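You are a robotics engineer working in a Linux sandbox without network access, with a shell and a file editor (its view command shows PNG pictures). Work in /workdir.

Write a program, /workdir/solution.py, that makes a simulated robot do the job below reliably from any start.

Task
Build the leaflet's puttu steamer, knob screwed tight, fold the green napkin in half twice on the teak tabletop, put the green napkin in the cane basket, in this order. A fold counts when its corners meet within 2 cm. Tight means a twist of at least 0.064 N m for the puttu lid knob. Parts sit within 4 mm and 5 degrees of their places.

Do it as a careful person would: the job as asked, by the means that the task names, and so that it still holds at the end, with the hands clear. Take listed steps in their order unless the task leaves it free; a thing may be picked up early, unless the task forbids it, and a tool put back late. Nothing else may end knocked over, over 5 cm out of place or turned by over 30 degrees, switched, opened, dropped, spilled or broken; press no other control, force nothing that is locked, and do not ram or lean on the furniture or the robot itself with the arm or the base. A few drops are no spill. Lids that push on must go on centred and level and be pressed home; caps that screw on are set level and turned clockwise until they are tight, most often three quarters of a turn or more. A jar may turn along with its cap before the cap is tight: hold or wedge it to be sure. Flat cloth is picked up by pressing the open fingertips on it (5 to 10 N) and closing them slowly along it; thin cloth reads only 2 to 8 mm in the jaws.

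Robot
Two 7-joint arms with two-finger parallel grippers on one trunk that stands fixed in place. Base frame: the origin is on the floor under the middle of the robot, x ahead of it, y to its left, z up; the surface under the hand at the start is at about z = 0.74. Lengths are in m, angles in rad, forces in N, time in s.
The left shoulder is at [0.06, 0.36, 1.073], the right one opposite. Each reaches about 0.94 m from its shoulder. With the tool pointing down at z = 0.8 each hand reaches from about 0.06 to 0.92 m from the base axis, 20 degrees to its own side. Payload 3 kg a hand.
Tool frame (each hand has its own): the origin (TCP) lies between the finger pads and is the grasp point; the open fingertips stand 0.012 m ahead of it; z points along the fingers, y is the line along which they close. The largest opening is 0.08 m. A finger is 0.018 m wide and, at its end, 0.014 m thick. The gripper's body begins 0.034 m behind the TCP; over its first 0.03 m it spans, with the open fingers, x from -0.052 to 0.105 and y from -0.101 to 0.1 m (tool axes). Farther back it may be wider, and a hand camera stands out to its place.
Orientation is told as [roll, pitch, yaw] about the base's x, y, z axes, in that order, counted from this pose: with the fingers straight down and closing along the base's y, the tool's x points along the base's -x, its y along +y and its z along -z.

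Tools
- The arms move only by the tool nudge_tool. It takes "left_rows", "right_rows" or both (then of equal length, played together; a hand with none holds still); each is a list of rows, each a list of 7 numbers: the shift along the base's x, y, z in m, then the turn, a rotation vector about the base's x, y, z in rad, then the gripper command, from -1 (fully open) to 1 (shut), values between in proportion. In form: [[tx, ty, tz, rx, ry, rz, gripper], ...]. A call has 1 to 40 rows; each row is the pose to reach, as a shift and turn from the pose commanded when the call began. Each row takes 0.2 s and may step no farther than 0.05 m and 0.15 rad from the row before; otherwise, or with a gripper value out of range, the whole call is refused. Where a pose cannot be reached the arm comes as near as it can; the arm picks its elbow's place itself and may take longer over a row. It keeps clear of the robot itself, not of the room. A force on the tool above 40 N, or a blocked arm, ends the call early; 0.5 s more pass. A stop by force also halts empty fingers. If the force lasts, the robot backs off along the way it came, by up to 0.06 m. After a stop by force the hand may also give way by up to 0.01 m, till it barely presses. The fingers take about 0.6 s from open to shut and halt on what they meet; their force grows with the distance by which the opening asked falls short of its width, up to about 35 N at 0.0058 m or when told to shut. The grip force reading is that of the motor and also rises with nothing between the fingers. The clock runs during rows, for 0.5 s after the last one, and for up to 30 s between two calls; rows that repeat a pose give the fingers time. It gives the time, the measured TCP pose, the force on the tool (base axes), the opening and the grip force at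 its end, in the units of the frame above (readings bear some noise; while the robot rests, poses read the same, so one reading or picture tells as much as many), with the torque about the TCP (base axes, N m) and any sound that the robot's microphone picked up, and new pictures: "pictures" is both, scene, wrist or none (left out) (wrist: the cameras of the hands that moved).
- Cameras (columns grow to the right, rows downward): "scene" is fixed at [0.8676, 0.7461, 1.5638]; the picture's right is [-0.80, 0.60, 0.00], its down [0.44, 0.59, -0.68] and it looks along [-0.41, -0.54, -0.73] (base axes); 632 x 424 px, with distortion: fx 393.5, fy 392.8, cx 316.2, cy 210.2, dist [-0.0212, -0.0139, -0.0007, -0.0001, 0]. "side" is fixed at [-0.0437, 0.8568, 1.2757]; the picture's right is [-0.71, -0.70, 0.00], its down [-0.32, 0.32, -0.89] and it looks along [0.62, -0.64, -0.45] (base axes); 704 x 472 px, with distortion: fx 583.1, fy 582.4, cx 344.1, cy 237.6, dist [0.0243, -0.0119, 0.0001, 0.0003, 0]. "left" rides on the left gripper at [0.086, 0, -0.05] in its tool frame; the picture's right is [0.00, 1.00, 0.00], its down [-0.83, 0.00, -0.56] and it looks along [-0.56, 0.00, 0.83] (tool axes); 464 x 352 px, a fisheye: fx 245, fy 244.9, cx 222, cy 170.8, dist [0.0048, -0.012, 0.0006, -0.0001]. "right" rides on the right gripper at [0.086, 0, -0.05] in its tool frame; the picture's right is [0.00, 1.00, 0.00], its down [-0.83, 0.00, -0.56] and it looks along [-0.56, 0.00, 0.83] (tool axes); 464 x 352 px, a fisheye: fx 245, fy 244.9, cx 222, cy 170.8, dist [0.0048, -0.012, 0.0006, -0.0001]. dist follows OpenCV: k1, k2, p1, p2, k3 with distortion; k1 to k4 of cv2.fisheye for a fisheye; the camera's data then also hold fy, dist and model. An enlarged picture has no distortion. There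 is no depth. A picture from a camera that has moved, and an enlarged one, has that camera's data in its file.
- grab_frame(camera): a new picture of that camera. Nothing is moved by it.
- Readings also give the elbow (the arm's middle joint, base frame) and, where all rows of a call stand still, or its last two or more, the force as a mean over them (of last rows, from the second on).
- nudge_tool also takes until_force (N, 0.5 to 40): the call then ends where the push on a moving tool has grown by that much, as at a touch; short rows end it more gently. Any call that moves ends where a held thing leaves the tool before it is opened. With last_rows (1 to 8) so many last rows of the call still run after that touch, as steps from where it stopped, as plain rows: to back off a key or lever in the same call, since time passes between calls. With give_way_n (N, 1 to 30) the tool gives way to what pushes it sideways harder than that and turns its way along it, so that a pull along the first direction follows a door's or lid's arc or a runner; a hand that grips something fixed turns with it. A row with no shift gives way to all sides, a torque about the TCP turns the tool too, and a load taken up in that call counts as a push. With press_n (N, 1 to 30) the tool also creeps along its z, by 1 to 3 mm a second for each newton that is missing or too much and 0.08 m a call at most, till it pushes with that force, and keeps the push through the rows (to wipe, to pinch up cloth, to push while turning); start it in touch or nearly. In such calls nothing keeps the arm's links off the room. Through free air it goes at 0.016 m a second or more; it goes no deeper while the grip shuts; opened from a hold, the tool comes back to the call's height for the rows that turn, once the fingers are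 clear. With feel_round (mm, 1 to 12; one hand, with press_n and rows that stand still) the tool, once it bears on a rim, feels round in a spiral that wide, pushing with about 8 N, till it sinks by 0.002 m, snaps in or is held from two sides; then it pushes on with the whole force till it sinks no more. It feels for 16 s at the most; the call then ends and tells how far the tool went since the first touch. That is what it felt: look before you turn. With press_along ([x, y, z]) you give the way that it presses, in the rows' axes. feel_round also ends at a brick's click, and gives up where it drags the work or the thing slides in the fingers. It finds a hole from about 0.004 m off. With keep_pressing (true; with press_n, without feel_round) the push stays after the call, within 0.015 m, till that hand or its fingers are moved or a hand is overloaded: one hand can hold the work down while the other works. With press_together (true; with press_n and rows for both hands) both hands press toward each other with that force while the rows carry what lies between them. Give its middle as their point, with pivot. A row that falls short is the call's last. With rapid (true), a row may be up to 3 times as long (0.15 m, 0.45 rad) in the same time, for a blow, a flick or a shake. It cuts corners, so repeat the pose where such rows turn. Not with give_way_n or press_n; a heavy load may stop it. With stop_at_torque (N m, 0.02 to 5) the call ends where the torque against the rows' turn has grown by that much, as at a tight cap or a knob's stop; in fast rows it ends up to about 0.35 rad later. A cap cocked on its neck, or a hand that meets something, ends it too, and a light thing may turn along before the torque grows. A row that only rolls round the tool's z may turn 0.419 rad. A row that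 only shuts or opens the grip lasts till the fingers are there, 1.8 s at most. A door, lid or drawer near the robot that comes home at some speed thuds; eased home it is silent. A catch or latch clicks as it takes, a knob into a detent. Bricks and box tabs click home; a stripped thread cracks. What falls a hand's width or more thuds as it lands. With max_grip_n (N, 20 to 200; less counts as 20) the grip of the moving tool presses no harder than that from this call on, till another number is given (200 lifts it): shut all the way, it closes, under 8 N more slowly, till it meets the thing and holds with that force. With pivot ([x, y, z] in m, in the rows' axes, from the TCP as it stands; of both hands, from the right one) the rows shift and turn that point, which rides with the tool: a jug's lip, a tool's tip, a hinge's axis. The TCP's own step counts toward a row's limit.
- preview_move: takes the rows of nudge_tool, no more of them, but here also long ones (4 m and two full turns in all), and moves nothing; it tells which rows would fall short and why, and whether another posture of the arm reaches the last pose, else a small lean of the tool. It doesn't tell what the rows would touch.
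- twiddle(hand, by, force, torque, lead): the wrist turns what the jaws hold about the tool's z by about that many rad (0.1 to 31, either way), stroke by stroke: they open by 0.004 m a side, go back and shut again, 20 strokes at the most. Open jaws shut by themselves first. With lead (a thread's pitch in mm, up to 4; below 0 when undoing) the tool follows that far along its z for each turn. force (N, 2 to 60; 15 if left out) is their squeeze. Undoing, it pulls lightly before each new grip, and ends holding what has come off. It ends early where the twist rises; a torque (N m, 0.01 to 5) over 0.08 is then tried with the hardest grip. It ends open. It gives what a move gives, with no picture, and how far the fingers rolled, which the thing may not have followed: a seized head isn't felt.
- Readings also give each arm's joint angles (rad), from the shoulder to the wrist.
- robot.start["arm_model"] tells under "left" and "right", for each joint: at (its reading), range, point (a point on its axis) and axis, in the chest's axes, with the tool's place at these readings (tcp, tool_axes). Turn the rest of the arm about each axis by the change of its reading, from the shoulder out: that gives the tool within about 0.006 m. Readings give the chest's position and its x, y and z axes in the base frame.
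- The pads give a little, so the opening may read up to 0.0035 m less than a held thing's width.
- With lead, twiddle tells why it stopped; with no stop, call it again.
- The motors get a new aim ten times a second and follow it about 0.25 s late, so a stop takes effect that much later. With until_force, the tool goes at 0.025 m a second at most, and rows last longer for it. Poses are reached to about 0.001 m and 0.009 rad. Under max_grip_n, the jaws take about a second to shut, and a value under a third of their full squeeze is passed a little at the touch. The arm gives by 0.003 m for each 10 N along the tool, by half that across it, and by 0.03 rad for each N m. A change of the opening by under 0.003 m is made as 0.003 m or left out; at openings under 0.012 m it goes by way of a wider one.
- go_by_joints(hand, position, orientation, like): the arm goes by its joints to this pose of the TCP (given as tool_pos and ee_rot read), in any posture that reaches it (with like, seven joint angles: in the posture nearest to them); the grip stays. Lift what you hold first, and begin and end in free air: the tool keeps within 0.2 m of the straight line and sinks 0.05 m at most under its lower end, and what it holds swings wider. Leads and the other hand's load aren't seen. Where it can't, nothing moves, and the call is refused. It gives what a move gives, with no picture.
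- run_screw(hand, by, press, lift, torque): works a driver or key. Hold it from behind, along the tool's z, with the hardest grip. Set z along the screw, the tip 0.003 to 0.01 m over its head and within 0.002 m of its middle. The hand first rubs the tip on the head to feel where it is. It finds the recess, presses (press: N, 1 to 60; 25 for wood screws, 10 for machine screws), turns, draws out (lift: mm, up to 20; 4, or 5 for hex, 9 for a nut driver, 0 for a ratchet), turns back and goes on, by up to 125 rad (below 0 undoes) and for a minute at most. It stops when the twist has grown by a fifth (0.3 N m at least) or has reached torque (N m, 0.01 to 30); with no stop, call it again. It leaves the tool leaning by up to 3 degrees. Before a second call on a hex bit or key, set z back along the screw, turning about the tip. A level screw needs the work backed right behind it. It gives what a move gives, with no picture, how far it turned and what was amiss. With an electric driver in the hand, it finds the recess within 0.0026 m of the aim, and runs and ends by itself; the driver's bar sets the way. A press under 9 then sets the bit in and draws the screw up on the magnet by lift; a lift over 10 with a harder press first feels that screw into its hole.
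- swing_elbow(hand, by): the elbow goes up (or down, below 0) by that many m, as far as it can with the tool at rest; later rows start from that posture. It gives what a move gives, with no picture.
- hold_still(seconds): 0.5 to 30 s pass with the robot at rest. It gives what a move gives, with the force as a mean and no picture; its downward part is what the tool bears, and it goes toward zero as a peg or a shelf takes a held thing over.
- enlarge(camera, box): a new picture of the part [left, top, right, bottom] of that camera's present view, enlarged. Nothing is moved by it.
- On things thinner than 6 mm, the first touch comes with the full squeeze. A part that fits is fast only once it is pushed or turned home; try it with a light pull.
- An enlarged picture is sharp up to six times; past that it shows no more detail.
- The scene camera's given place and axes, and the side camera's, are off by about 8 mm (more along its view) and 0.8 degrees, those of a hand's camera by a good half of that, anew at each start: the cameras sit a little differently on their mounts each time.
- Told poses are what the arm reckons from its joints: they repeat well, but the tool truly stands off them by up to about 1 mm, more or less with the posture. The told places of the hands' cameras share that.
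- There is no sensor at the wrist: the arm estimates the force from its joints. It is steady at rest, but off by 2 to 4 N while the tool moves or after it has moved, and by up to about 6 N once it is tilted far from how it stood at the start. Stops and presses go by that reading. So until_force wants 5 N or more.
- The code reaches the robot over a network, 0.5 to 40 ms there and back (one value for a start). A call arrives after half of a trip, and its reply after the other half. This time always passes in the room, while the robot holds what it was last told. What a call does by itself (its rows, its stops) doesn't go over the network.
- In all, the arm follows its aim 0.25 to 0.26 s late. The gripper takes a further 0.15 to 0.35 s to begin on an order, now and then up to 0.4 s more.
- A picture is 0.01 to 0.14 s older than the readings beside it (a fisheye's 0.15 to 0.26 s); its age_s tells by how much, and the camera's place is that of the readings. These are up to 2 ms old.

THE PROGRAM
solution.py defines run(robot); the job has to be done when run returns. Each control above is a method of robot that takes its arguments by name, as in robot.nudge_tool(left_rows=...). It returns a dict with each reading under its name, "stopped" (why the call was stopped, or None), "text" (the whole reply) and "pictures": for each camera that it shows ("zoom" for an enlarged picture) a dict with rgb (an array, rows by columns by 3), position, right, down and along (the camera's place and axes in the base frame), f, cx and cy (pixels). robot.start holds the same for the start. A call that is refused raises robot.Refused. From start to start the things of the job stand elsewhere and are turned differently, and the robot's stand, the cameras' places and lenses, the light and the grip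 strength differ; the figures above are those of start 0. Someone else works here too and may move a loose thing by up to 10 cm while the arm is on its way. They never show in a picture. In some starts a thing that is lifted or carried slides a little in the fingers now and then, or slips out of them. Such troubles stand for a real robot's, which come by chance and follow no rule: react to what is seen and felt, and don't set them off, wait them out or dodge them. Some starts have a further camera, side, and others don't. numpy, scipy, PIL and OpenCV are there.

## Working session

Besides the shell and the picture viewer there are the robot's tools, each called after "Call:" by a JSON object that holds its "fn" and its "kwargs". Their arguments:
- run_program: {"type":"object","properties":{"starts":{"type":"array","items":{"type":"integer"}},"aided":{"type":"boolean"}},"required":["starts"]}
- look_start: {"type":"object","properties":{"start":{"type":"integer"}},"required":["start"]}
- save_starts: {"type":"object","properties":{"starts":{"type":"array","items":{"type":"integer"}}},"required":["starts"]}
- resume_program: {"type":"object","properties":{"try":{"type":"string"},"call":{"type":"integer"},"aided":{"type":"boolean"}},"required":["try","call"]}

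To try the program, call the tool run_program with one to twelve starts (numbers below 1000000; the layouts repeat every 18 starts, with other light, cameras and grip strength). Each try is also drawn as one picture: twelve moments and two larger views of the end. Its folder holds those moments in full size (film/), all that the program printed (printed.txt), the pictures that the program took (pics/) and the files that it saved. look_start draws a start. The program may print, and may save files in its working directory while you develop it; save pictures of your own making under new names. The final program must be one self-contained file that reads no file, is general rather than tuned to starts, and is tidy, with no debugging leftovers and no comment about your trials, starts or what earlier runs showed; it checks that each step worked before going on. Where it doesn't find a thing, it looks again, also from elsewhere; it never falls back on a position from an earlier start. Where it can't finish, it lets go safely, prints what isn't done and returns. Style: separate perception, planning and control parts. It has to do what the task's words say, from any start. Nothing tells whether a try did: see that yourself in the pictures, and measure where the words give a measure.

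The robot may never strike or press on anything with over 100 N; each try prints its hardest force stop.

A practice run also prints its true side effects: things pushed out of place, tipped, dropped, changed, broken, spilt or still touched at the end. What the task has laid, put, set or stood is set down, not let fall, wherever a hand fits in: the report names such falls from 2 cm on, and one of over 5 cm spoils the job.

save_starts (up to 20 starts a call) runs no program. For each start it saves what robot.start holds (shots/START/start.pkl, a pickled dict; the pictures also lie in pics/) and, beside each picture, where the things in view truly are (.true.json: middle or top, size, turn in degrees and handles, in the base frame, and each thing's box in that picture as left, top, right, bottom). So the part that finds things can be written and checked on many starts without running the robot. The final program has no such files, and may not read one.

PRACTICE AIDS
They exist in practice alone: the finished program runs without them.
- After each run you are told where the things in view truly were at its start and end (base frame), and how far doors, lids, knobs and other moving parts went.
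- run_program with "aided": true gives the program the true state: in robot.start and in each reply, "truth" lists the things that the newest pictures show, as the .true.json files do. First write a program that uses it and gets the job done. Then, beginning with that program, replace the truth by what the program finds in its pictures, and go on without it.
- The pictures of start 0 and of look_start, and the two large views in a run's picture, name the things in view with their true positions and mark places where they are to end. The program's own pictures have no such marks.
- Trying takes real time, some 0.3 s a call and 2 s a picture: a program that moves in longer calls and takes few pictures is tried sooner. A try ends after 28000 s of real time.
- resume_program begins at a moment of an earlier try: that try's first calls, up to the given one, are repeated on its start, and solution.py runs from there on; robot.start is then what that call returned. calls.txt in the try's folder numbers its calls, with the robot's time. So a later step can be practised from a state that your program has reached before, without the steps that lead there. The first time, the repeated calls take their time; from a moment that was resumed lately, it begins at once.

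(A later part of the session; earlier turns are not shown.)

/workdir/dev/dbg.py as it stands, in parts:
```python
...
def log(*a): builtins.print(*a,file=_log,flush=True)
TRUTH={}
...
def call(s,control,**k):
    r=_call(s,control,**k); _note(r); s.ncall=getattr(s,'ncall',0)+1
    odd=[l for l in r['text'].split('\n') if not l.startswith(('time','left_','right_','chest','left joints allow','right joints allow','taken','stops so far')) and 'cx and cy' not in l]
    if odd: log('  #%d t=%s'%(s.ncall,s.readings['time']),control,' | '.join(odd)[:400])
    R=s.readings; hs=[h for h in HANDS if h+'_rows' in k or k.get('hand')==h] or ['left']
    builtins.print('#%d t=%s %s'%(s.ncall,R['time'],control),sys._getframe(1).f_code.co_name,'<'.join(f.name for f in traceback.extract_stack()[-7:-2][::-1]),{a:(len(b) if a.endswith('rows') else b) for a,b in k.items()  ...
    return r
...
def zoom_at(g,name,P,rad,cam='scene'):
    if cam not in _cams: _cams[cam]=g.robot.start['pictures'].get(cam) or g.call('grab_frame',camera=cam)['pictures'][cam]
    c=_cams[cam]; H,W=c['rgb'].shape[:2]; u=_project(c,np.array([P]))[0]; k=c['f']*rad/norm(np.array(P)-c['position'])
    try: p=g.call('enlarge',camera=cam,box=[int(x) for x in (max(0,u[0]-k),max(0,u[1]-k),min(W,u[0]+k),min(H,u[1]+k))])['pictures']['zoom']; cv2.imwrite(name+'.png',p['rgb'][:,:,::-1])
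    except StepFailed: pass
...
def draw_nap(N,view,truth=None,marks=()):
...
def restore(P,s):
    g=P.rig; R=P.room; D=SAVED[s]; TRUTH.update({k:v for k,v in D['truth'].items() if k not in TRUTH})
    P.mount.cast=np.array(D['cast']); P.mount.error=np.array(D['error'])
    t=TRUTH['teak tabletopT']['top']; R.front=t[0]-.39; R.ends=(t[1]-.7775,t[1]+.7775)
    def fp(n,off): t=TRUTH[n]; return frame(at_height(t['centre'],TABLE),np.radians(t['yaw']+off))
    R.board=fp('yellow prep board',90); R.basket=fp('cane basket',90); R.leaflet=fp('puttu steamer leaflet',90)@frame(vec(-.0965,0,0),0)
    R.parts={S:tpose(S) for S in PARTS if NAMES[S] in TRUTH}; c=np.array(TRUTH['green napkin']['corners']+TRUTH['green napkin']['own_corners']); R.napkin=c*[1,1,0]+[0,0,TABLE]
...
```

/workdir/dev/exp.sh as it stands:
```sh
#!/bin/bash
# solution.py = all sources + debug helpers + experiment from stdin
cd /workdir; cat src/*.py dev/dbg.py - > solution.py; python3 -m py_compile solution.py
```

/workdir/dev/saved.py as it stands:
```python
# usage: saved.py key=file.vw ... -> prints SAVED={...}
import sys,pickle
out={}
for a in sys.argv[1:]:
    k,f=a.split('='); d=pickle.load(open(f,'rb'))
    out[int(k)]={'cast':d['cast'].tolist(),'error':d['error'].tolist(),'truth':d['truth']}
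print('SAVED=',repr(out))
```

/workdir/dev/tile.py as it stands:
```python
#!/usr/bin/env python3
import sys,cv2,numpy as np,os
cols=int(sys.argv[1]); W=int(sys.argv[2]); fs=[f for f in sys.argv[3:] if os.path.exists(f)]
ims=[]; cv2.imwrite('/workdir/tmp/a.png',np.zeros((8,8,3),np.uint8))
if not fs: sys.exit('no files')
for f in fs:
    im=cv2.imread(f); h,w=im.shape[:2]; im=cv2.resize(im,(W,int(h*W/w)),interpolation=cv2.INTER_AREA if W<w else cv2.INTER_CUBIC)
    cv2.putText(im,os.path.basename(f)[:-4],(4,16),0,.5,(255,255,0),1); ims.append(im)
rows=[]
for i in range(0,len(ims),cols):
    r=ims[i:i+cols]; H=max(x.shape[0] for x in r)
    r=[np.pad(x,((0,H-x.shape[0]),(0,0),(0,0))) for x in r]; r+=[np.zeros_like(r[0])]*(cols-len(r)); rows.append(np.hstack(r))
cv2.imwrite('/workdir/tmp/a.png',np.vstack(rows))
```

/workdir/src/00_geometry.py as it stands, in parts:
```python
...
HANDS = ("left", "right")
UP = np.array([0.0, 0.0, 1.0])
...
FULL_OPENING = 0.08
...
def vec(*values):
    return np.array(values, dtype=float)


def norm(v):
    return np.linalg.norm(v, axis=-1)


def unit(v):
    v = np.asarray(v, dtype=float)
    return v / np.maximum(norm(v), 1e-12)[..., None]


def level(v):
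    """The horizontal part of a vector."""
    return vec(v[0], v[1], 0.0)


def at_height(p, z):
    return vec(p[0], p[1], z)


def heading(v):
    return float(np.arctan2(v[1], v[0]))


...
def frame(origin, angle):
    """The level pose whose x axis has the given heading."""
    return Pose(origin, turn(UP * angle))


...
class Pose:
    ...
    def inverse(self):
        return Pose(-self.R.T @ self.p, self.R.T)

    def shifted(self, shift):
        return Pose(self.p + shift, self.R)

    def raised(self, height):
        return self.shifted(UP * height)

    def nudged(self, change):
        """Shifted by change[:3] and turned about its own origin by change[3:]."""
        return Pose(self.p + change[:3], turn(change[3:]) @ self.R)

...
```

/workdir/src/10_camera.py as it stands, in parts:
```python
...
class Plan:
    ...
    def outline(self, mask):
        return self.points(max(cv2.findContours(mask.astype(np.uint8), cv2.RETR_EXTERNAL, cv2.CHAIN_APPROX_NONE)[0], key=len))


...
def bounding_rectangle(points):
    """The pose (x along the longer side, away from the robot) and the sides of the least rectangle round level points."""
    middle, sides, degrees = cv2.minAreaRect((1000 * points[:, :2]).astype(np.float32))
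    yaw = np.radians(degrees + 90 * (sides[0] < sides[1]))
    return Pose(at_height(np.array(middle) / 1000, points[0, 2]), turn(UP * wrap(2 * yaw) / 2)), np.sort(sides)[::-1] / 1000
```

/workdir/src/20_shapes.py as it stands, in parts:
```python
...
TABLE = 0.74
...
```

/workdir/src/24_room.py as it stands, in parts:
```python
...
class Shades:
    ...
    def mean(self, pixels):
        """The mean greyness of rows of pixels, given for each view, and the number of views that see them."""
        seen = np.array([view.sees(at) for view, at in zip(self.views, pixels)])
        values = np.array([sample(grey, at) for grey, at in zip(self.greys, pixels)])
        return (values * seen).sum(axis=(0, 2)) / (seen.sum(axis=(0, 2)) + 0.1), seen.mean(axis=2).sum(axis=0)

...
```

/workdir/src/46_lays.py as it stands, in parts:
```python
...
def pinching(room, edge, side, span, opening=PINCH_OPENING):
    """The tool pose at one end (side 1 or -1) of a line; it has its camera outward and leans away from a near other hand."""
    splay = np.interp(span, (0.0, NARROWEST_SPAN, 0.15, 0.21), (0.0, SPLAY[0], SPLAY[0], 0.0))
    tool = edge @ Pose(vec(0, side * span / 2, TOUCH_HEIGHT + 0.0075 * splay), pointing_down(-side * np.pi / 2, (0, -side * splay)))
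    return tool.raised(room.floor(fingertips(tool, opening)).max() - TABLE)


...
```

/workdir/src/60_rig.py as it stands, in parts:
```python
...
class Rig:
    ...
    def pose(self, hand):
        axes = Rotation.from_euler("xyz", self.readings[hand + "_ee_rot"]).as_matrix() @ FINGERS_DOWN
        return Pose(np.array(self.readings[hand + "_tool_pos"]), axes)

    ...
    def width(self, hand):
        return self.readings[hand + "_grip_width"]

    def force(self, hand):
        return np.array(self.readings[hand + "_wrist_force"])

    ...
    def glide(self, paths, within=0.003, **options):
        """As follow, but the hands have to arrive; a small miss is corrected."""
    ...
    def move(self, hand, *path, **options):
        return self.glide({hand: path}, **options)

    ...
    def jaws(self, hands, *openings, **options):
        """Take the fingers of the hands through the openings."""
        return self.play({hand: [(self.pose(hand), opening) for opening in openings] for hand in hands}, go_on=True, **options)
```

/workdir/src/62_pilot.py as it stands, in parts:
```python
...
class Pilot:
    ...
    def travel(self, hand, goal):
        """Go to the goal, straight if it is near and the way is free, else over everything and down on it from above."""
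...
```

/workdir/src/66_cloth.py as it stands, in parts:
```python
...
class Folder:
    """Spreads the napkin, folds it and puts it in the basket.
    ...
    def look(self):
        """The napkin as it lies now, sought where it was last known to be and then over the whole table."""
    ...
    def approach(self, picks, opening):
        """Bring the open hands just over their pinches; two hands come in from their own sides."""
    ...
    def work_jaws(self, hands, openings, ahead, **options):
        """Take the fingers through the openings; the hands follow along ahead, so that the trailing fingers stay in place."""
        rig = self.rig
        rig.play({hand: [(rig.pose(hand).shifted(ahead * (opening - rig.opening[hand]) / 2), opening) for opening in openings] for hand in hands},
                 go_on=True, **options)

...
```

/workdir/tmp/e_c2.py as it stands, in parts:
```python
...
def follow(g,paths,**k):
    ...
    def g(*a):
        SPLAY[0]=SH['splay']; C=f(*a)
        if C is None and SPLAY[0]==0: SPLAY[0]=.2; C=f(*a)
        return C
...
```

View /workdir/tmp/a.png

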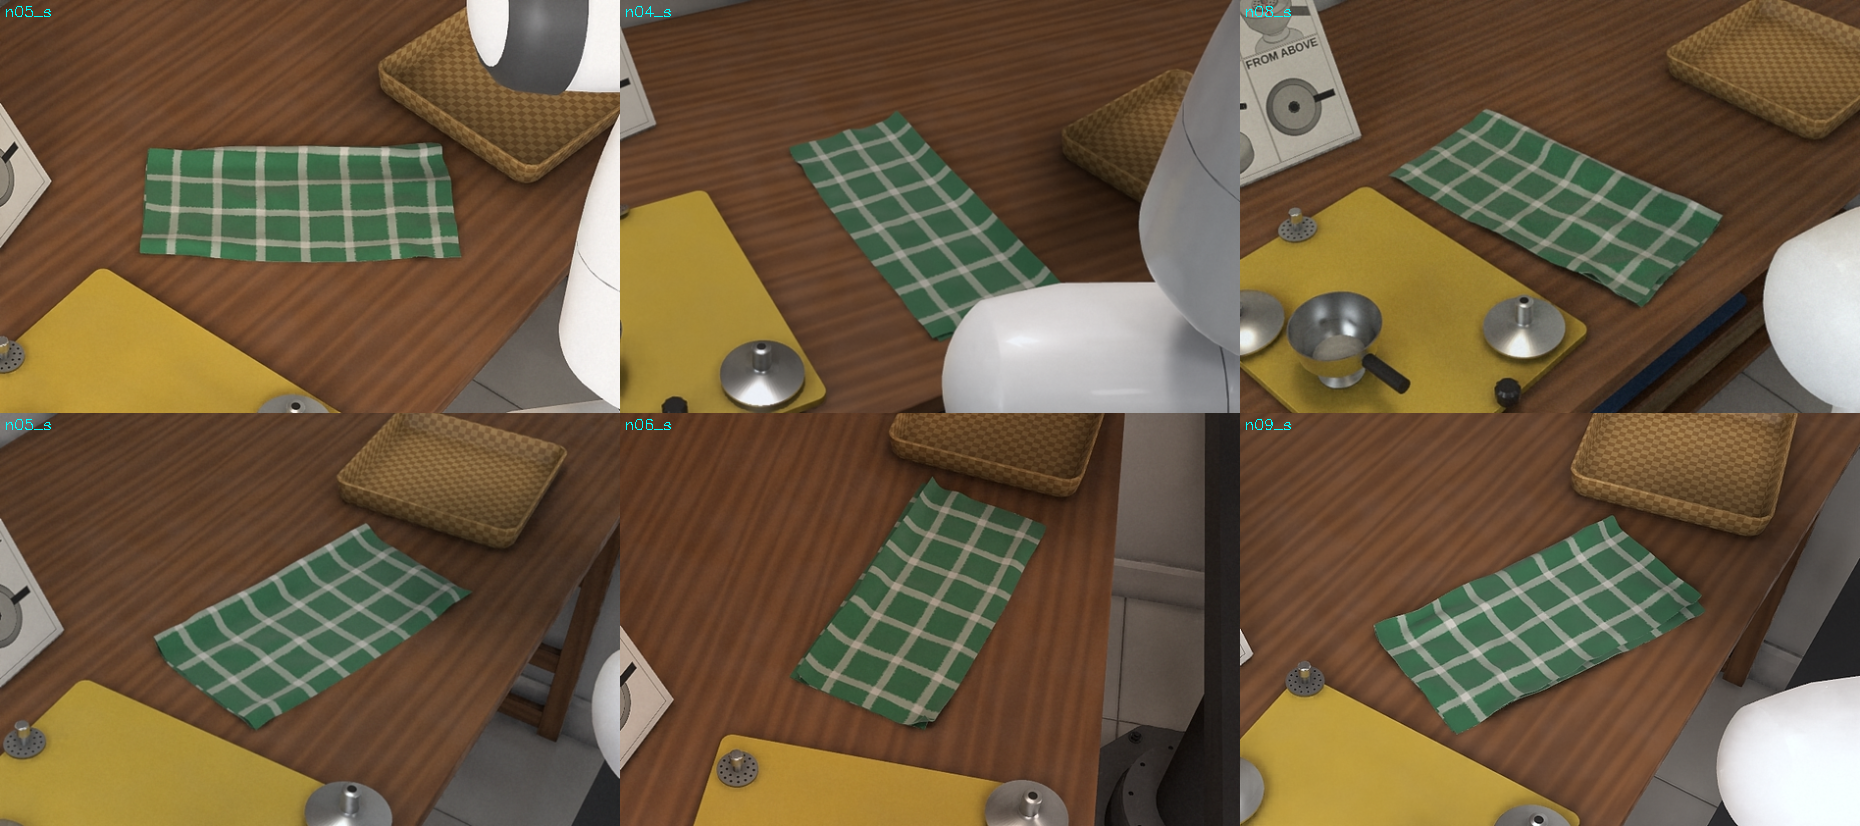

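```bash
cd /workdir
python dev/saved.py 145=runs/046_start145/n04.vw 153=runs/046_start153/n08.vw 144=runs/046_start144/n05.vw > tmp/saved.py
cat > tmp/k_common.py <<'E'
def corners(): return np.array(TRUTH['green napkin']['own_corners'])
def snap(g):
    g.call('grab_frame',camera='scene'); return corners()
mm=lambda x:np.round(1000*np.asarray(x)).astype(int).tolist()
def wrist(g,name,hands=HANDS,box=(110,90,340,350)):
    for h in hands: cv2.imwrite(name+h[0]+'.png',g.call('enlarge',camera=h,box=list(box))['pictures']['zoom']['rgb'][:,:,::-1])
def spread(c): return sorted(mm([norm(c[i]-c[j]) for i,j in itertools.combinations(range(4),2)]))
E
cat > tmp/e_k2.py <<'E'
L=.034; OPEN=.05; SPAN=.13; EDGE=.018
@guarded
def run(P):
    restore(P,145); g=P.rig; R=P.room; F=Folder(P); N=F.look()
    mid,sides=bounding_rectangle(N.outline); c=snap(g)
    u=mid.R[:,0]*np.sign(mid.R[0,0]); E=frame(mid.p-u*sides[0]/2,heading(u)); side=np.sign((E.inverse()@c)[:,1].mean())
    order=np.argsort((E.inverse()@c)[:,0]); log('rect',sides,'order',order,'open side',side)
    def st(tag,pic=None):
        q=(E.inverse()@snap(g))[order]; log(tag,'x',mm(q[:,0]),'y',mm(q[:,1]),'z',mm(q[:,2]),*['| %s at %s w %.1f F %s'%(h[0],mm(E.inverse()@g.pose(h).p),1000*g.width(h),np.round(g.force(h),1)) for h in HANDS],'#%d'%g.ncall)
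        if pic: wrist(g,pic)
        return q
    st('start')
    def hands(s,h,opening=0.): return {k:pinching(R,E@frame(vec(s,0,h),0),sd,SPAN) for k,sd in (('left',1),('right',-1))}
    def path(pts): return {k:[hands(s,h)[k] for s,h in pts] for k in HANDS}
    picks=hands(L-OPEN/2,0); F.approach(picks,OPEN)
    g.glide({h:[p.raised(.004)] for h,p in picks.items()},speed=.12); g.jaws(HANDS,*[OPEN]*4,press_n=7); st('down','a')
    F.work_jaws(HANDS,[.043,.036,.029,.022],-u,press_n=7); st('22','b')
    F.work_jaws(HANDS,[.014,0,0],-u,press_n=7); st('shut')
    g.follow(path([(L,.02),(L-.09,.03)]),speed=.08,rest=2,go_on=True); q=st('drawn','c')
    far=q[2:,0].mean(); r=.18-L; m=far-.18
    arc=[(m-r*np.cos(a)*k,max(.006,r*np.sin(a)*k)) for a in np.linspace(0,np.pi,13)[2:] for k in [1-.1*np.sin(a)]]
    g.follow(path(arc[:5]),speed=.1,rest=1,go_on=True); st('top'); zoom_at(g,'s1',E@vec(m,0,.05),.25)
    g.follow(path(arc[5:-2]),speed=.1,rest=1,go_on=True); q=st('late','d'); zoom_at(g,'s2',E@vec(m,0,.05),.25)
    far=q[2:,0].mean(); log('far',mm(far))
    g.follow(path([(far-L-.004,.02),(far-L,.005)]),speed=.06,rest=1,go_on=True); st('placed','e')
    F.work_jaws(HANDS,[.014,.025,.036,.05,.05],u); st('open','f')
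    g.follow({h:[g.pose(h).shifted(u*.04)] for h in HANDS},speed=.04,rest=1); st('swept','g')
    g.follow({h:[g.pose(h).raised(.05)] for h in HANDS},speed=.1); g.opening.update({h:FULL_OPENING for h in HANDS})
    g.follow({h:[g.pose(h).shifted(.04*level(g.pose(h).R[:,0])+UP*.08)] for h in HANDS}); st('off'); log('spread',spread(corners()))
    R.napkin=N.outline[::10]-u*.05; N=F.look(); cv2.imwrite('n.png',draw_nap(N,F.view,TRUTH)); zoom_at(g,'s3',N.middle,.14); log('rect',bounding_rectangle(N.outline)[1])
E
cat tmp/saved.py tmp/k_common.py tmp/e_k2.py | dev/exp.sh; grep -n "def bounding_rectangle" -A10 src/*.py
```

```text
src/10_camera.py:116:def bounding_rectangle(points):
src/10_camera.py-117-    """The pose (x along the longer side, away from the robot) and the sides of the least rectangle round level points."""
src/10_camera.py-118-    middle, sides, degrees = cv2.minAreaRect((1000 * points[:, :2]).astype(np.float32))
src/10_camera.py-119-    yaw = np.radians(degrees + 90 * (sides[0] < sides[1]))
src/10_camera.py-120-    return Pose(at_height(np.array(middle) / 1000, points[0, 2]), turn(UP * wrap(2 * yaw) / 2)), np.sort(sides)[::-1] / 1000
src/10_camera.py-121-
src/10_camera.py-122-
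```

Call:
{"fn": "resume_program", "kwargs": {"try": "046_start145", "call": 98, "aided": true}}

```text
start 145: the program ran to its end; ended at 220 s after 53 calls; force stops 0; side effects: none; picture: runs/047_start145/film.png
truly, at the start (base frame, m): puttu pot middle [0.554, 0.429, 0.799], turned -33.0 degrees; steam nozzle middle [0.418, 0.459, 0.772], turned 89.0 degrees; sieve disc middle [0.722, 0.517, 0.761], turned 92.0 degrees; puttu cup lid middle [0.609, 0.65, 0.77], turned -153.0 degrees; puttu cup middle [0.465, 0.613, 0.781], turned 179.0 degrees; puttu lid knob middle [0.409, 0.549, 0.759], turned 89.0 degrees; green napkin middle [0.589, 0.264, 0.764], its own corners [[0.602, 0.25, 0.742], [0.609, 0.36, 0.741], [0.546, 0.336, 0.743], [0.598, 0.119, 0.747]], 18% lying open; teak tabletop top [0.735, 0.203, 0.74], turned -90.0 degrees; cane basket top [0.511, -0.165, 0.745], turned -77.0 degrees; cane basket middle [0.511, -0.165, 0.757], turned -77.0 degrees; yellow prep board middle [0.544, 0.537, 0.745], turned -91.0 degrees
truly, at the end (base frame, m): puttu pot middle [0.442, 0.844, 0.789], turned -26.0 degrees; steam nozzle middle [0.418, 0.459, 0.772], turned 89.0 degrees; sieve disc middle [0.722, 0.517, 0.761], turned 92.0 degrees; puttu cup lid middle [0.609, 0.65, 0.77], turned -153.0 degrees; puttu cup middle [0.465, 0.613, 0.781], turned 179.0 degrees; puttu lid knob middle [0.409, 0.549, 0.759], turned 89.0 degrees; green napkin middle [0.57, 0.192, 0.744], its own corners [[0.654, 0.28, 0.745], [0.651, 0.284, 0.755], [0.535, 0.152, 0.744], [0.654, 0.272, 0.742]], 24% lying open; teak tabletop top [0.735, 0.203, 0.74], turned -90.0 degrees; cane basket top [0.511, -0.165, 0.745], turned -77.0 degrees; cane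 basket middle [0.511, -0.165, 0.757], turned -77.0 degrees
```

```bash
cd /workdir; cd runs/047_start145 && cut -c1-260 log.txt; cd ../..; d=runs/047_start145; python dev/tile.py 5 380 $d/a[lr].png $d/b[lr].png $d/s1.png $d/c[lr].png $d/d[lr].png $d/s2.png $d/e[lr].png $d/f[lr].png $d/s3.png $d/g[lr].png $d/n.png
```

```text
rect [0.3627 0.1705] order [2 1 3 0] open side 1.0
start x [0, 5, 355, 355] y [76, 82, 71, 79] z [-1, 2, 1, 4] | l at [158, -22, 442] w 80.0 F [ 0.9 -0.8  0. ] | r at [-15, -602, 308] w 79.8 F [-0.2  0.8 -0.6] #6
down x [0, 5, 355, 355] y [76, 83, 71, 79] z [-1, -1, 1, 4] | l at [9, 63, 13] w 50.0 F [0.9 0.8 1.9] | r at [10, -62, 13] w 49.5 F [-0.7  0.6  5.7] #12
22 x [-1, 15, 352, 352] y [77, 82, 72, 80] z [-2, -1, 1, 4] | l at [23, 63, 13] w 21.5 F [-0.2  0.   4.5] | r at [24, -61, 13] w 22.0 F [-3.2  1.5  8.9] #16
shut x [5, 35, 352, 352] y [74, 82, 72, 80] z [-1, -1, 1, 4] | l at [35, 63, 13] w 2.2 F [0.3 0.7 5.9] | r at [35, -61, 13] w 3.5 F [-1.7  0.1  7.7] #20
drawn x [-86, -57, 263, 262] y [62, 83, 71, 79] z [-20, 28, 1, 4] | l at [-57, 65, 42] w 2.2 F [ 1.4 -1.8 -0.6] | r at [-57, -66, 41] w 3.5 F [ 0.9  4.3 -1.8] #22
top x [45, 83, 263, 262] y [-63, 84, 71, 79] z [32, 132, 1, 4] | l at [83, 65, 146] w 2.2 F [ 1.1 -0.6  0.6] | r at [83, -65, 145] w 3.5 F [ 0.3  2.4 -1.1] #26
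late x [122, 202, 263, 262] y [-49, 83, 71, 79] z [5, 70, 1, 4] | l at [202, 65, 84] w 2.2 F [ 0.3 -1.6  0.2] | r at [203, -65, 84] w 3.5 F [-0.7  2.5 -1.2] #30
far 263
placed x [120, 229, 258, 258] y [-41, 83, 71, 78] z [3, 5, 1, 4] | l at [229, 65, 19] w 2.2 F [0.1 0.7 0.3] | r at [228, -65, 20] w 3.7 F [0.5 1.8 0.3] #35
open x [121, 249, 260, 260] y [-35, 82, 70, 78] z [2, 16, 0, 4] | l at [254, 65, 19] w 50.0 F [0.8 0.7 0.4] | r at [253, -65, 20] w 49.8 F [-0.1  1.2 -1.9] #39
swept x [142, 265, 261, 261] y [-49, 83, 71, 79] z [2, 4, -1, 2] | l at [293, 65, 19] w 50.0 F [ 0.1  0.2 -1.5] | r at [293, -65, 20] w 49.8 F [-0.1  1.3 -1.5] #43
off x [142, 258, 261, 261] y [-49, 83, 71, 79] z [2, 13, 0, 3] | l at [294, 105, 149] w 80.0 F [ 1.3  0.5 -0.5] | r at [293, -104, 150] w 79.8 F [ 0.3  1.  -2.2] #48
spread [9, 11, 18, 169, 175, 176]
rect [0.1815 0.1732]
end t 219.8 real 596
```

View /workdir/tmp/a.png

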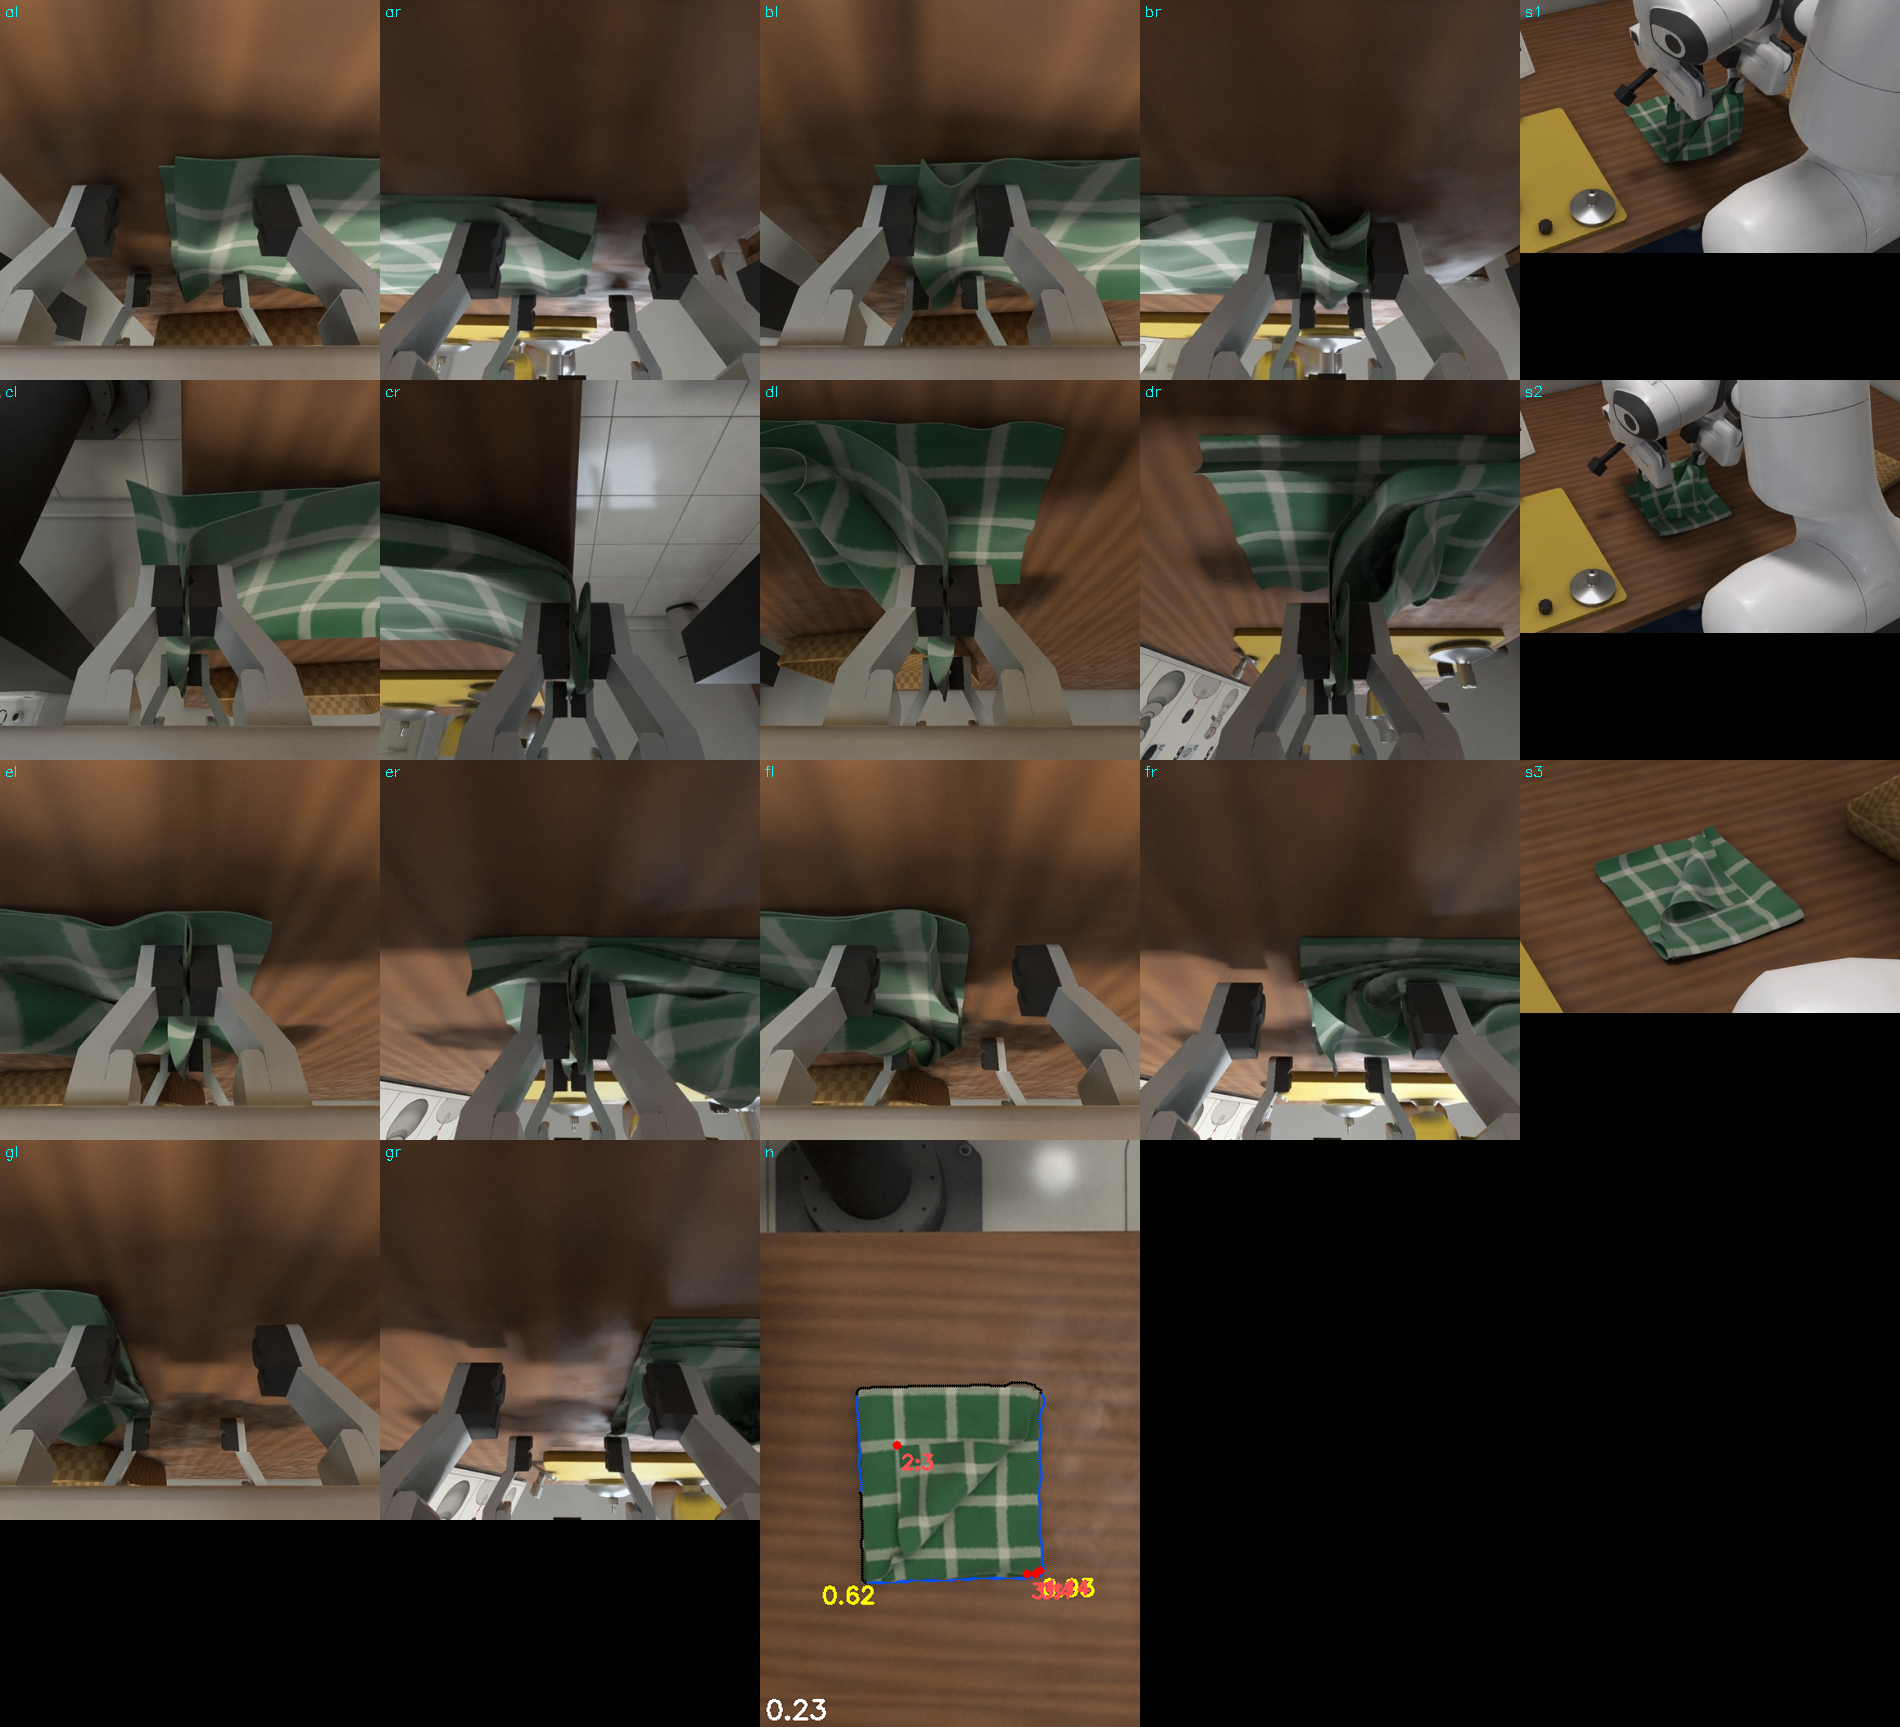

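```bash
cd /workdir && cat > tmp/e_k3.py <<'E'
RUN=int(os.getcwd().split('/')[-1][:3])
#      outer edge, inner edge, tilt, press, pinned
VAR={48:(-.012,.034,.03,8,1),49:(.009,.045,0,8,1),50:(.009,.059,0,8,0),51:(.009,.045,0,16,1),52:(-.012,.034,.015,16,1)}
@guarded
def run(P):
    restore(P,145); g=P.rig; R=P.room; F=Folder(P); h='left'
    out,inn,tilt,press,pinned=VAR[RUN]; log(VAR[RUN]); OPEN=inn-out
    c=snap(g); u=unit(level(c[[0,3]].mean(0)-c[[1,2]].mean(0)))
    for name,pair,way in (('n',[2,1],1),('f',[3,0],-1)):
        c=snap(g); E=frame(at_height(c[pair].mean(0),TABLE),heading(u*way)); q=E.inverse()@c[pair]; E=E@frame(vec(q[:,0].max()*(out>0)+q[:,0].min()*(out<0),0,0),0); a=E.R[:,0]
        def st(tag):
            q=(E.inverse()@snap(g))[pair]; log(name,tag,'x',mm(q[:,0]),'y',mm(q[:,1]),'z',mm(q[:,2]),'| z %.1f w %.1f F %s T %.2f'%(1000*(g.pose(h).p[2]-TABLE),1000*g.width(h),np.round(g.force(h),1),np.array(g.readings[h+'_wrist_torque'])@E.R[:,1]))
        p=pinching(R,E@frame(vec((out+inn)/2,-way*.022,0),0),way,0.).nudged(np.r_[0,0,0,-tilt*E.R[:,1]])
        g.opening[h]=OPEN
        if way>0: P.travel(h,p.raised(.04))
        else: g.move(h,g.pose(h).raised(.04),p.raised(.05),speed=.24)
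        g.glide({h:[p.raised(.003)]},speed=.12); st('over'); g.jaws([h],*[OPEN]*(6+2*(press>10)),press_n=press); st('down')
        o=np.linspace(OPEN,.014,5)[1:]
        F.work_jaws([h],o[:3],-a*pinned,press_n=press); st('%d'%(1000*o[2])); wrist(g,name+'a',[h])
        F.work_jaws([h],[.014,0,0],-a*pinned,press_n=press); st('shut')
        g.follow({h:[g.pose(h).raised(.04)]},speed=.1,rest=1,go_on=True); st('up'); wrist(g,name+'b',[h])
        if way>0: g.follow({h:[g.pose(h).raised(-.035)]},speed=.1); g.jaws([h],.02,.04)
E
cat tmp/saved.py tmp/k_common.py tmp/e_k3.py | dev/exp.sh
```

```text
(no output)
```

Call:
{"fn": "resume_program", "kwargs": {"try": "046_start145", "call": 98, "aided": true}}

```text
start 145: the program ran to its end; ended at 204 s after 32 calls; force stops 1, the hardest at 40 N; side effects: green napkin is still touched; picture: runs/048_start145/film.png
truly, at the start (base frame, m): puttu pot middle [0.554, 0.429, 0.799], turned -33.0 degrees; steam nozzle middle [0.418, 0.459, 0.772], turned 89.0 degrees; sieve disc middle [0.722, 0.517, 0.761], turned 92.0 degrees; puttu cup lid middle [0.609, 0.65, 0.77], turned -153.0 degrees; puttu cup middle [0.465, 0.613, 0.781], turned 179.0 degrees; puttu lid knob middle [0.409, 0.549, 0.759], turned 89.0 degrees; green napkin middle [0.589, 0.264, 0.764], its own corners [[0.602, 0.25, 0.742], [0.609, 0.36, 0.741], [0.546, 0.336, 0.743], [0.598, 0.119, 0.747]], 18% lying open; teak tabletop top [0.735, 0.203, 0.74], turned -90.0 degrees; cane basket top [0.511, -0.165, 0.745], turned -77.0 degrees; cane basket middle [0.511, -0.165, 0.757], turned -77.0 degrees; yellow prep board middle [0.544, 0.537, 0.745], turned -91.0 degrees
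truly, at the end (base frame, m): puttu pot middle [0.442, 0.844, 0.789], turned -26.0 degrees; steam nozzle middle [0.418, 0.459, 0.772], turned 89.0 degrees; sieve disc middle [0.722, 0.517, 0.761], turned 92.0 degrees; puttu cup lid middle [0.609, 0.65, 0.77], turned -153.0 degrees; puttu cup middle [0.465, 0.613, 0.781], turned 179.0 degrees; puttu lid knob middle [0.409, 0.549, 0.759], turned 89.0 degrees; green napkin middle [0.569, 0.204, 0.745], its own corners [[0.703, 0.286, 0.798], [0.401, 0.28, 0.747], [0.393, 0.276, 0.741], [0.731, 0.279, 0.758]], 46% lying open; teak tabletop top [0.735, 0.203, 0.74], turned -90.0 degrees; cane basket top [0.511, -0.165, 0.745], turned -77.0 degrees; yellow prep board middle [0.544, 0.537, 0.745], turned -91.0 degrees; red nonstick pan middle [0.74, 0.203, 0.457], turned -90.0 degrees; green prep board middle [0.74, 0.203, 0.425], turned -90.0 degrees; tomato slice middle [0.615, 0.343, 0.435], turned 90.0 degrees; cane basket middle [0.511, -0.165, 0.757], turned -77.0 degrees; olive ring middle [0.625, 0.063, 0.435], turned 90.0 degrees; glass lid middle [0.76, 0.493, 0.46], turned -90.0 degrees
```

Call:
{"fn": "resume_program", "kwargs": {"try": "046_start145", "call": 98, "aided": true}}

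```text
start 145: the program ran to its end; ended at 204 s after 32 calls; force stops 1, the hardest at 40 N; side effects: green napkin is still touched; picture: runs/049_start145/film.png
truly, at the start (base frame, m): puttu pot middle [0.554, 0.429, 0.799], turned -33.0 degrees; steam nozzle middle [0.418, 0.459, 0.772], turned 89.0 degrees; sieve disc middle [0.722, 0.517, 0.761], turned 92.0 degrees; puttu cup lid middle [0.609, 0.65, 0.77], turned -153.0 degrees; puttu cup middle [0.465, 0.613, 0.781], turned 179.0 degrees; puttu lid knob middle [0.409, 0.549, 0.759], turned 89.0 degrees; green napkin middle [0.589, 0.264, 0.764], its own corners [[0.602, 0.25, 0.742], [0.609, 0.36, 0.741], [0.546, 0.336, 0.743], [0.598, 0.119, 0.747]], 18% lying open; teak tabletop top [0.735, 0.203, 0.74], turned -90.0 degrees; cane basket top [0.511, -0.165, 0.745], turned -77.0 degrees; cane basket middle [0.511, -0.165, 0.757], turned -77.0 degrees; yellow prep board middle [0.544, 0.537, 0.745], turned -91.0 degrees
truly, at the end (base frame, m): puttu pot middle [0.442, 0.844, 0.789], turned -26.0 degrees; steam nozzle middle [0.418, 0.459, 0.772], turned 89.0 degrees; sieve disc middle [0.722, 0.517, 0.761], turned 92.0 degrees; puttu cup lid middle [0.609, 0.65, 0.77], turned -153.0 degrees; puttu cup middle [0.465, 0.613, 0.781], turned 179.0 degrees; puttu lid knob middle [0.409, 0.549, 0.759], turned 89.0 degrees; green napkin middle [0.574, 0.204, 0.747], its own corners [[0.718, 0.282, 0.771], [0.412, 0.274, 0.743], [0.406, 0.283, 0.741], [0.71, 0.277, 0.765]], 45% lying open; teak tabletop top [0.735, 0.203, 0.74], turned -90.0 degrees; cane basket top [0.511, -0.165, 0.745], turned -77.0 degrees; yellow prep board middle [0.544, 0.537, 0.745], turned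 -91.0 degrees; red nonstick pan middle [0.74, 0.203, 0.457], turned -90.0 degrees; green prep board middle [0.74, 0.203, 0.425], turned -90.0 degrees; tomato slice middle [0.615, 0.343, 0.435], turned 90.0 degrees; cane basket middle [0.511, -0.165, 0.757], turned -77.0 degrees; olive ring middle [0.625, 0.063, 0.435], turned 90.0 degrees; glass lid middle [0.76, 0.493, 0.46], turned -90.0 degrees
```

Call:
{"fn": "resume_program", "kwargs": {"try": "046_start145", "call": 98, "aided": true}}

```text
start 145: the program ran to its end; ended at 221 s after 32 calls; force stops 1, the hardest at 40 N; side effects: green napkin is still touched; picture: runs/050_start145/film.png
truly, at the start (base frame, m): puttu pot middle [0.554, 0.429, 0.799], turned -33.0 degrees; steam nozzle middle [0.418, 0.459, 0.772], turned 89.0 degrees; sieve disc middle [0.722, 0.517, 0.761], turned 92.0 degrees; puttu cup lid middle [0.609, 0.65, 0.77], turned -153.0 degrees; puttu cup middle [0.465, 0.613, 0.781], turned 179.0 degrees; puttu lid knob middle [0.409, 0.549, 0.759], turned 89.0 degrees; green napkin middle [0.589, 0.264, 0.764], its own corners [[0.602, 0.25, 0.742], [0.609, 0.36, 0.741], [0.546, 0.336, 0.743], [0.598, 0.119, 0.747]], 18% lying open; teak tabletop top [0.735, 0.203, 0.74], turned -90.0 degrees; cane basket top [0.511, -0.165, 0.745], turned -77.0 degrees; cane basket middle [0.511, -0.165, 0.757], turned -77.0 degrees; yellow prep board middle [0.544, 0.537, 0.745], turned -91.0 degrees
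truly, at the end (base frame, m): puttu pot middle [0.442, 0.844, 0.789], turned -26.0 degrees; steam nozzle middle [0.418, 0.459, 0.772], turned 89.0 degrees; sieve disc middle [0.722, 0.517, 0.761], turned 92.0 degrees; puttu cup lid middle [0.609, 0.65, 0.77], turned -153.0 degrees; puttu cup middle [0.465, 0.613, 0.781], turned 179.0 degrees; puttu lid knob middle [0.409, 0.549, 0.759], turned 89.0 degrees; green napkin middle [0.57, 0.214, 0.75], its own corners [[0.704, 0.283, 0.766], [0.416, 0.3, 0.755], [0.411, 0.298, 0.741], [0.692, 0.283, 0.759]], 42% lying open; teak tabletop top [0.735, 0.203, 0.74], turned -90.0 degrees; cane basket top [0.511, -0.165, 0.745], turned -77.0 degrees; yellow prep board middle [0.544, 0.537, 0.745], turned -91.0 degrees; red nonstick pan middle [0.74, 0.203, 0.457], turned -90.0 degrees; tomato slice middle [0.615, 0.343, 0.435], turned 90.0 degrees; green prep board middle [0.74, 0.203, 0.425], turned -90.0 degrees; cane basket middle [0.511, -0.165, 0.757], turned -77.0 degrees; olive ring middle [0.625, 0.063, 0.435], turned 90.0 degrees; glass lid middle [0.76, 0.493, 0.46], turned -90.0 degrees
```

Call:
{"fn": "resume_program", "kwargs": {"try": "046_start145", "call": 98, "aided": true}}

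```text
start 145: the program ran to its end; ended at 204 s after 32 calls; force stops 3, the hardest at 40 N; side effects: green napkin is still touched; picture: runs/051_start145/film.png
truly, at the start (base frame, m): puttu pot middle [0.554, 0.429, 0.799], turned -33.0 degrees; steam nozzle middle [0.418, 0.459, 0.772], turned 89.0 degrees; sieve disc middle [0.722, 0.517, 0.761], turned 92.0 degrees; puttu cup lid middle [0.609, 0.65, 0.77], turned -153.0 degrees; puttu cup middle [0.465, 0.613, 0.781], turned 179.0 degrees; puttu lid knob middle [0.409, 0.549, 0.759], turned 89.0 degrees; green napkin middle [0.589, 0.264, 0.764], its own corners [[0.602, 0.25, 0.742], [0.609, 0.36, 0.741], [0.546, 0.336, 0.743], [0.598, 0.119, 0.747]], 18% lying open; teak tabletop top [0.735, 0.203, 0.74], turned -90.0 degrees; cane basket top [0.511, -0.165, 0.745], turned -77.0 degrees; cane basket middle [0.511, -0.165, 0.757], turned -77.0 degrees; yellow prep board middle [0.544, 0.537, 0.745], turned -91.0 degrees
truly, at the end (base frame, m): puttu pot middle [0.442, 0.844, 0.789], turned -26.0 degrees; steam nozzle middle [0.418, 0.459, 0.772], turned 89.0 degrees; sieve disc middle [0.722, 0.517, 0.761], turned 92.0 degrees; puttu cup lid middle [0.609, 0.65, 0.77], turned -153.0 degrees; puttu cup middle [0.465, 0.613, 0.781], turned 179.0 degrees; puttu lid knob middle [0.409, 0.549, 0.759], turned 89.0 degrees; green napkin middle [0.572, 0.201, 0.745], its own corners [[0.708, 0.289, 0.761], [0.41, 0.281, 0.742], [0.4, 0.283, 0.741], [0.745, 0.274, 0.742]], 48% lying open; teak tabletop top [0.735, 0.203, 0.74], turned -90.0 degrees; cane basket top [0.511, -0.165, 0.745], turned -77.0 degrees; yellow prep board middle [0.544, 0.537, 0.745], turned -91.0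 degrees; red nonstick pan middle [0.74, 0.203, 0.457], turned -90.0 degrees; green prep board middle [0.74, 0.203, 0.425], turned -90.0 degrees; tomato slice middle [0.615, 0.343, 0.435], turned 90.0 degrees; cane basket middle [0.511, -0.165, 0.757], turned -77.0 degrees; olive ring middle [0.625, 0.063, 0.435], turned 90.0 degrees; glass lid middle [0.76, 0.493, 0.46], turned -90.0 degrees
```

Call:
{"fn": "resume_program", "kwargs": {"try": "046_start145", "call": 98, "aided": true}}

```text
start 145: the program ran to its end; ended at 204 s after 32 calls; force stops 2, the hardest at 40 N; side effects: green napkin is still touched; picture: runs/052_start145/film.png
truly, at the start (base frame, m): puttu pot middle [0.554, 0.429, 0.799], turned -33.0 degrees; steam nozzle middle [0.418, 0.459, 0.772], turned 89.0 degrees; sieve disc middle [0.722, 0.517, 0.761], turned 92.0 degrees; puttu cup lid middle [0.609, 0.65, 0.77], turned -153.0 degrees; puttu cup middle [0.465, 0.613, 0.781], turned 179.0 degrees; puttu lid knob middle [0.409, 0.549, 0.759], turned 89.0 degrees; green napkin middle [0.589, 0.264, 0.764], its own corners [[0.602, 0.25, 0.742], [0.609, 0.36, 0.741], [0.546, 0.336, 0.743], [0.598, 0.119, 0.747]], 18% lying open; teak tabletop top [0.735, 0.203, 0.74], turned -90.0 degrees; cane basket top [0.511, -0.165, 0.745], turned -77.0 degrees; cane basket middle [0.511, -0.165, 0.757], turned -77.0 degrees; yellow prep board middle [0.544, 0.537, 0.745], turned -91.0 degrees
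truly, at the end (base frame, m): puttu pot middle [0.442, 0.844, 0.789], turned -26.0 degrees; steam nozzle middle [0.418, 0.459, 0.772], turned 89.0 degrees; sieve disc middle [0.722, 0.517, 0.761], turned 92.0 degrees; puttu cup lid middle [0.609, 0.65, 0.77], turned -153.0 degrees; puttu cup middle [0.465, 0.613, 0.781], turned 179.0 degrees; puttu lid knob middle [0.409, 0.549, 0.759], turned 89.0 degrees; green napkin middle [0.564, 0.204, 0.746], its own corners [[0.7, 0.266, 0.797], [0.397, 0.286, 0.745], [0.4, 0.281, 0.741], [0.701, 0.274, 0.787]], 44% lying open; teak tabletop top [0.735, 0.203, 0.74], turned -90.0 degrees; cane basket top [0.511, -0.165, 0.745], turned -77.0 degrees; yellow prep board middle [0.544, 0.537, 0.745], turned -91.0 degrees; red nonstick pan middle [0.74, 0.203, 0.457], turned -90.0 degrees; green prep board middle [0.74, 0.203, 0.425], turned -90.0 degrees; tomato slice middle [0.615, 0.343, 0.435], turned 90.0 degrees; cane basket middle [0.511, -0.165, 0.757], turned -77.0 degrees; olive ring middle [0.625, 0.063, 0.435], turned 90.0 degrees; glass lid middle [0.76, 0.493, 0.46], turned -90.0 degrees
```

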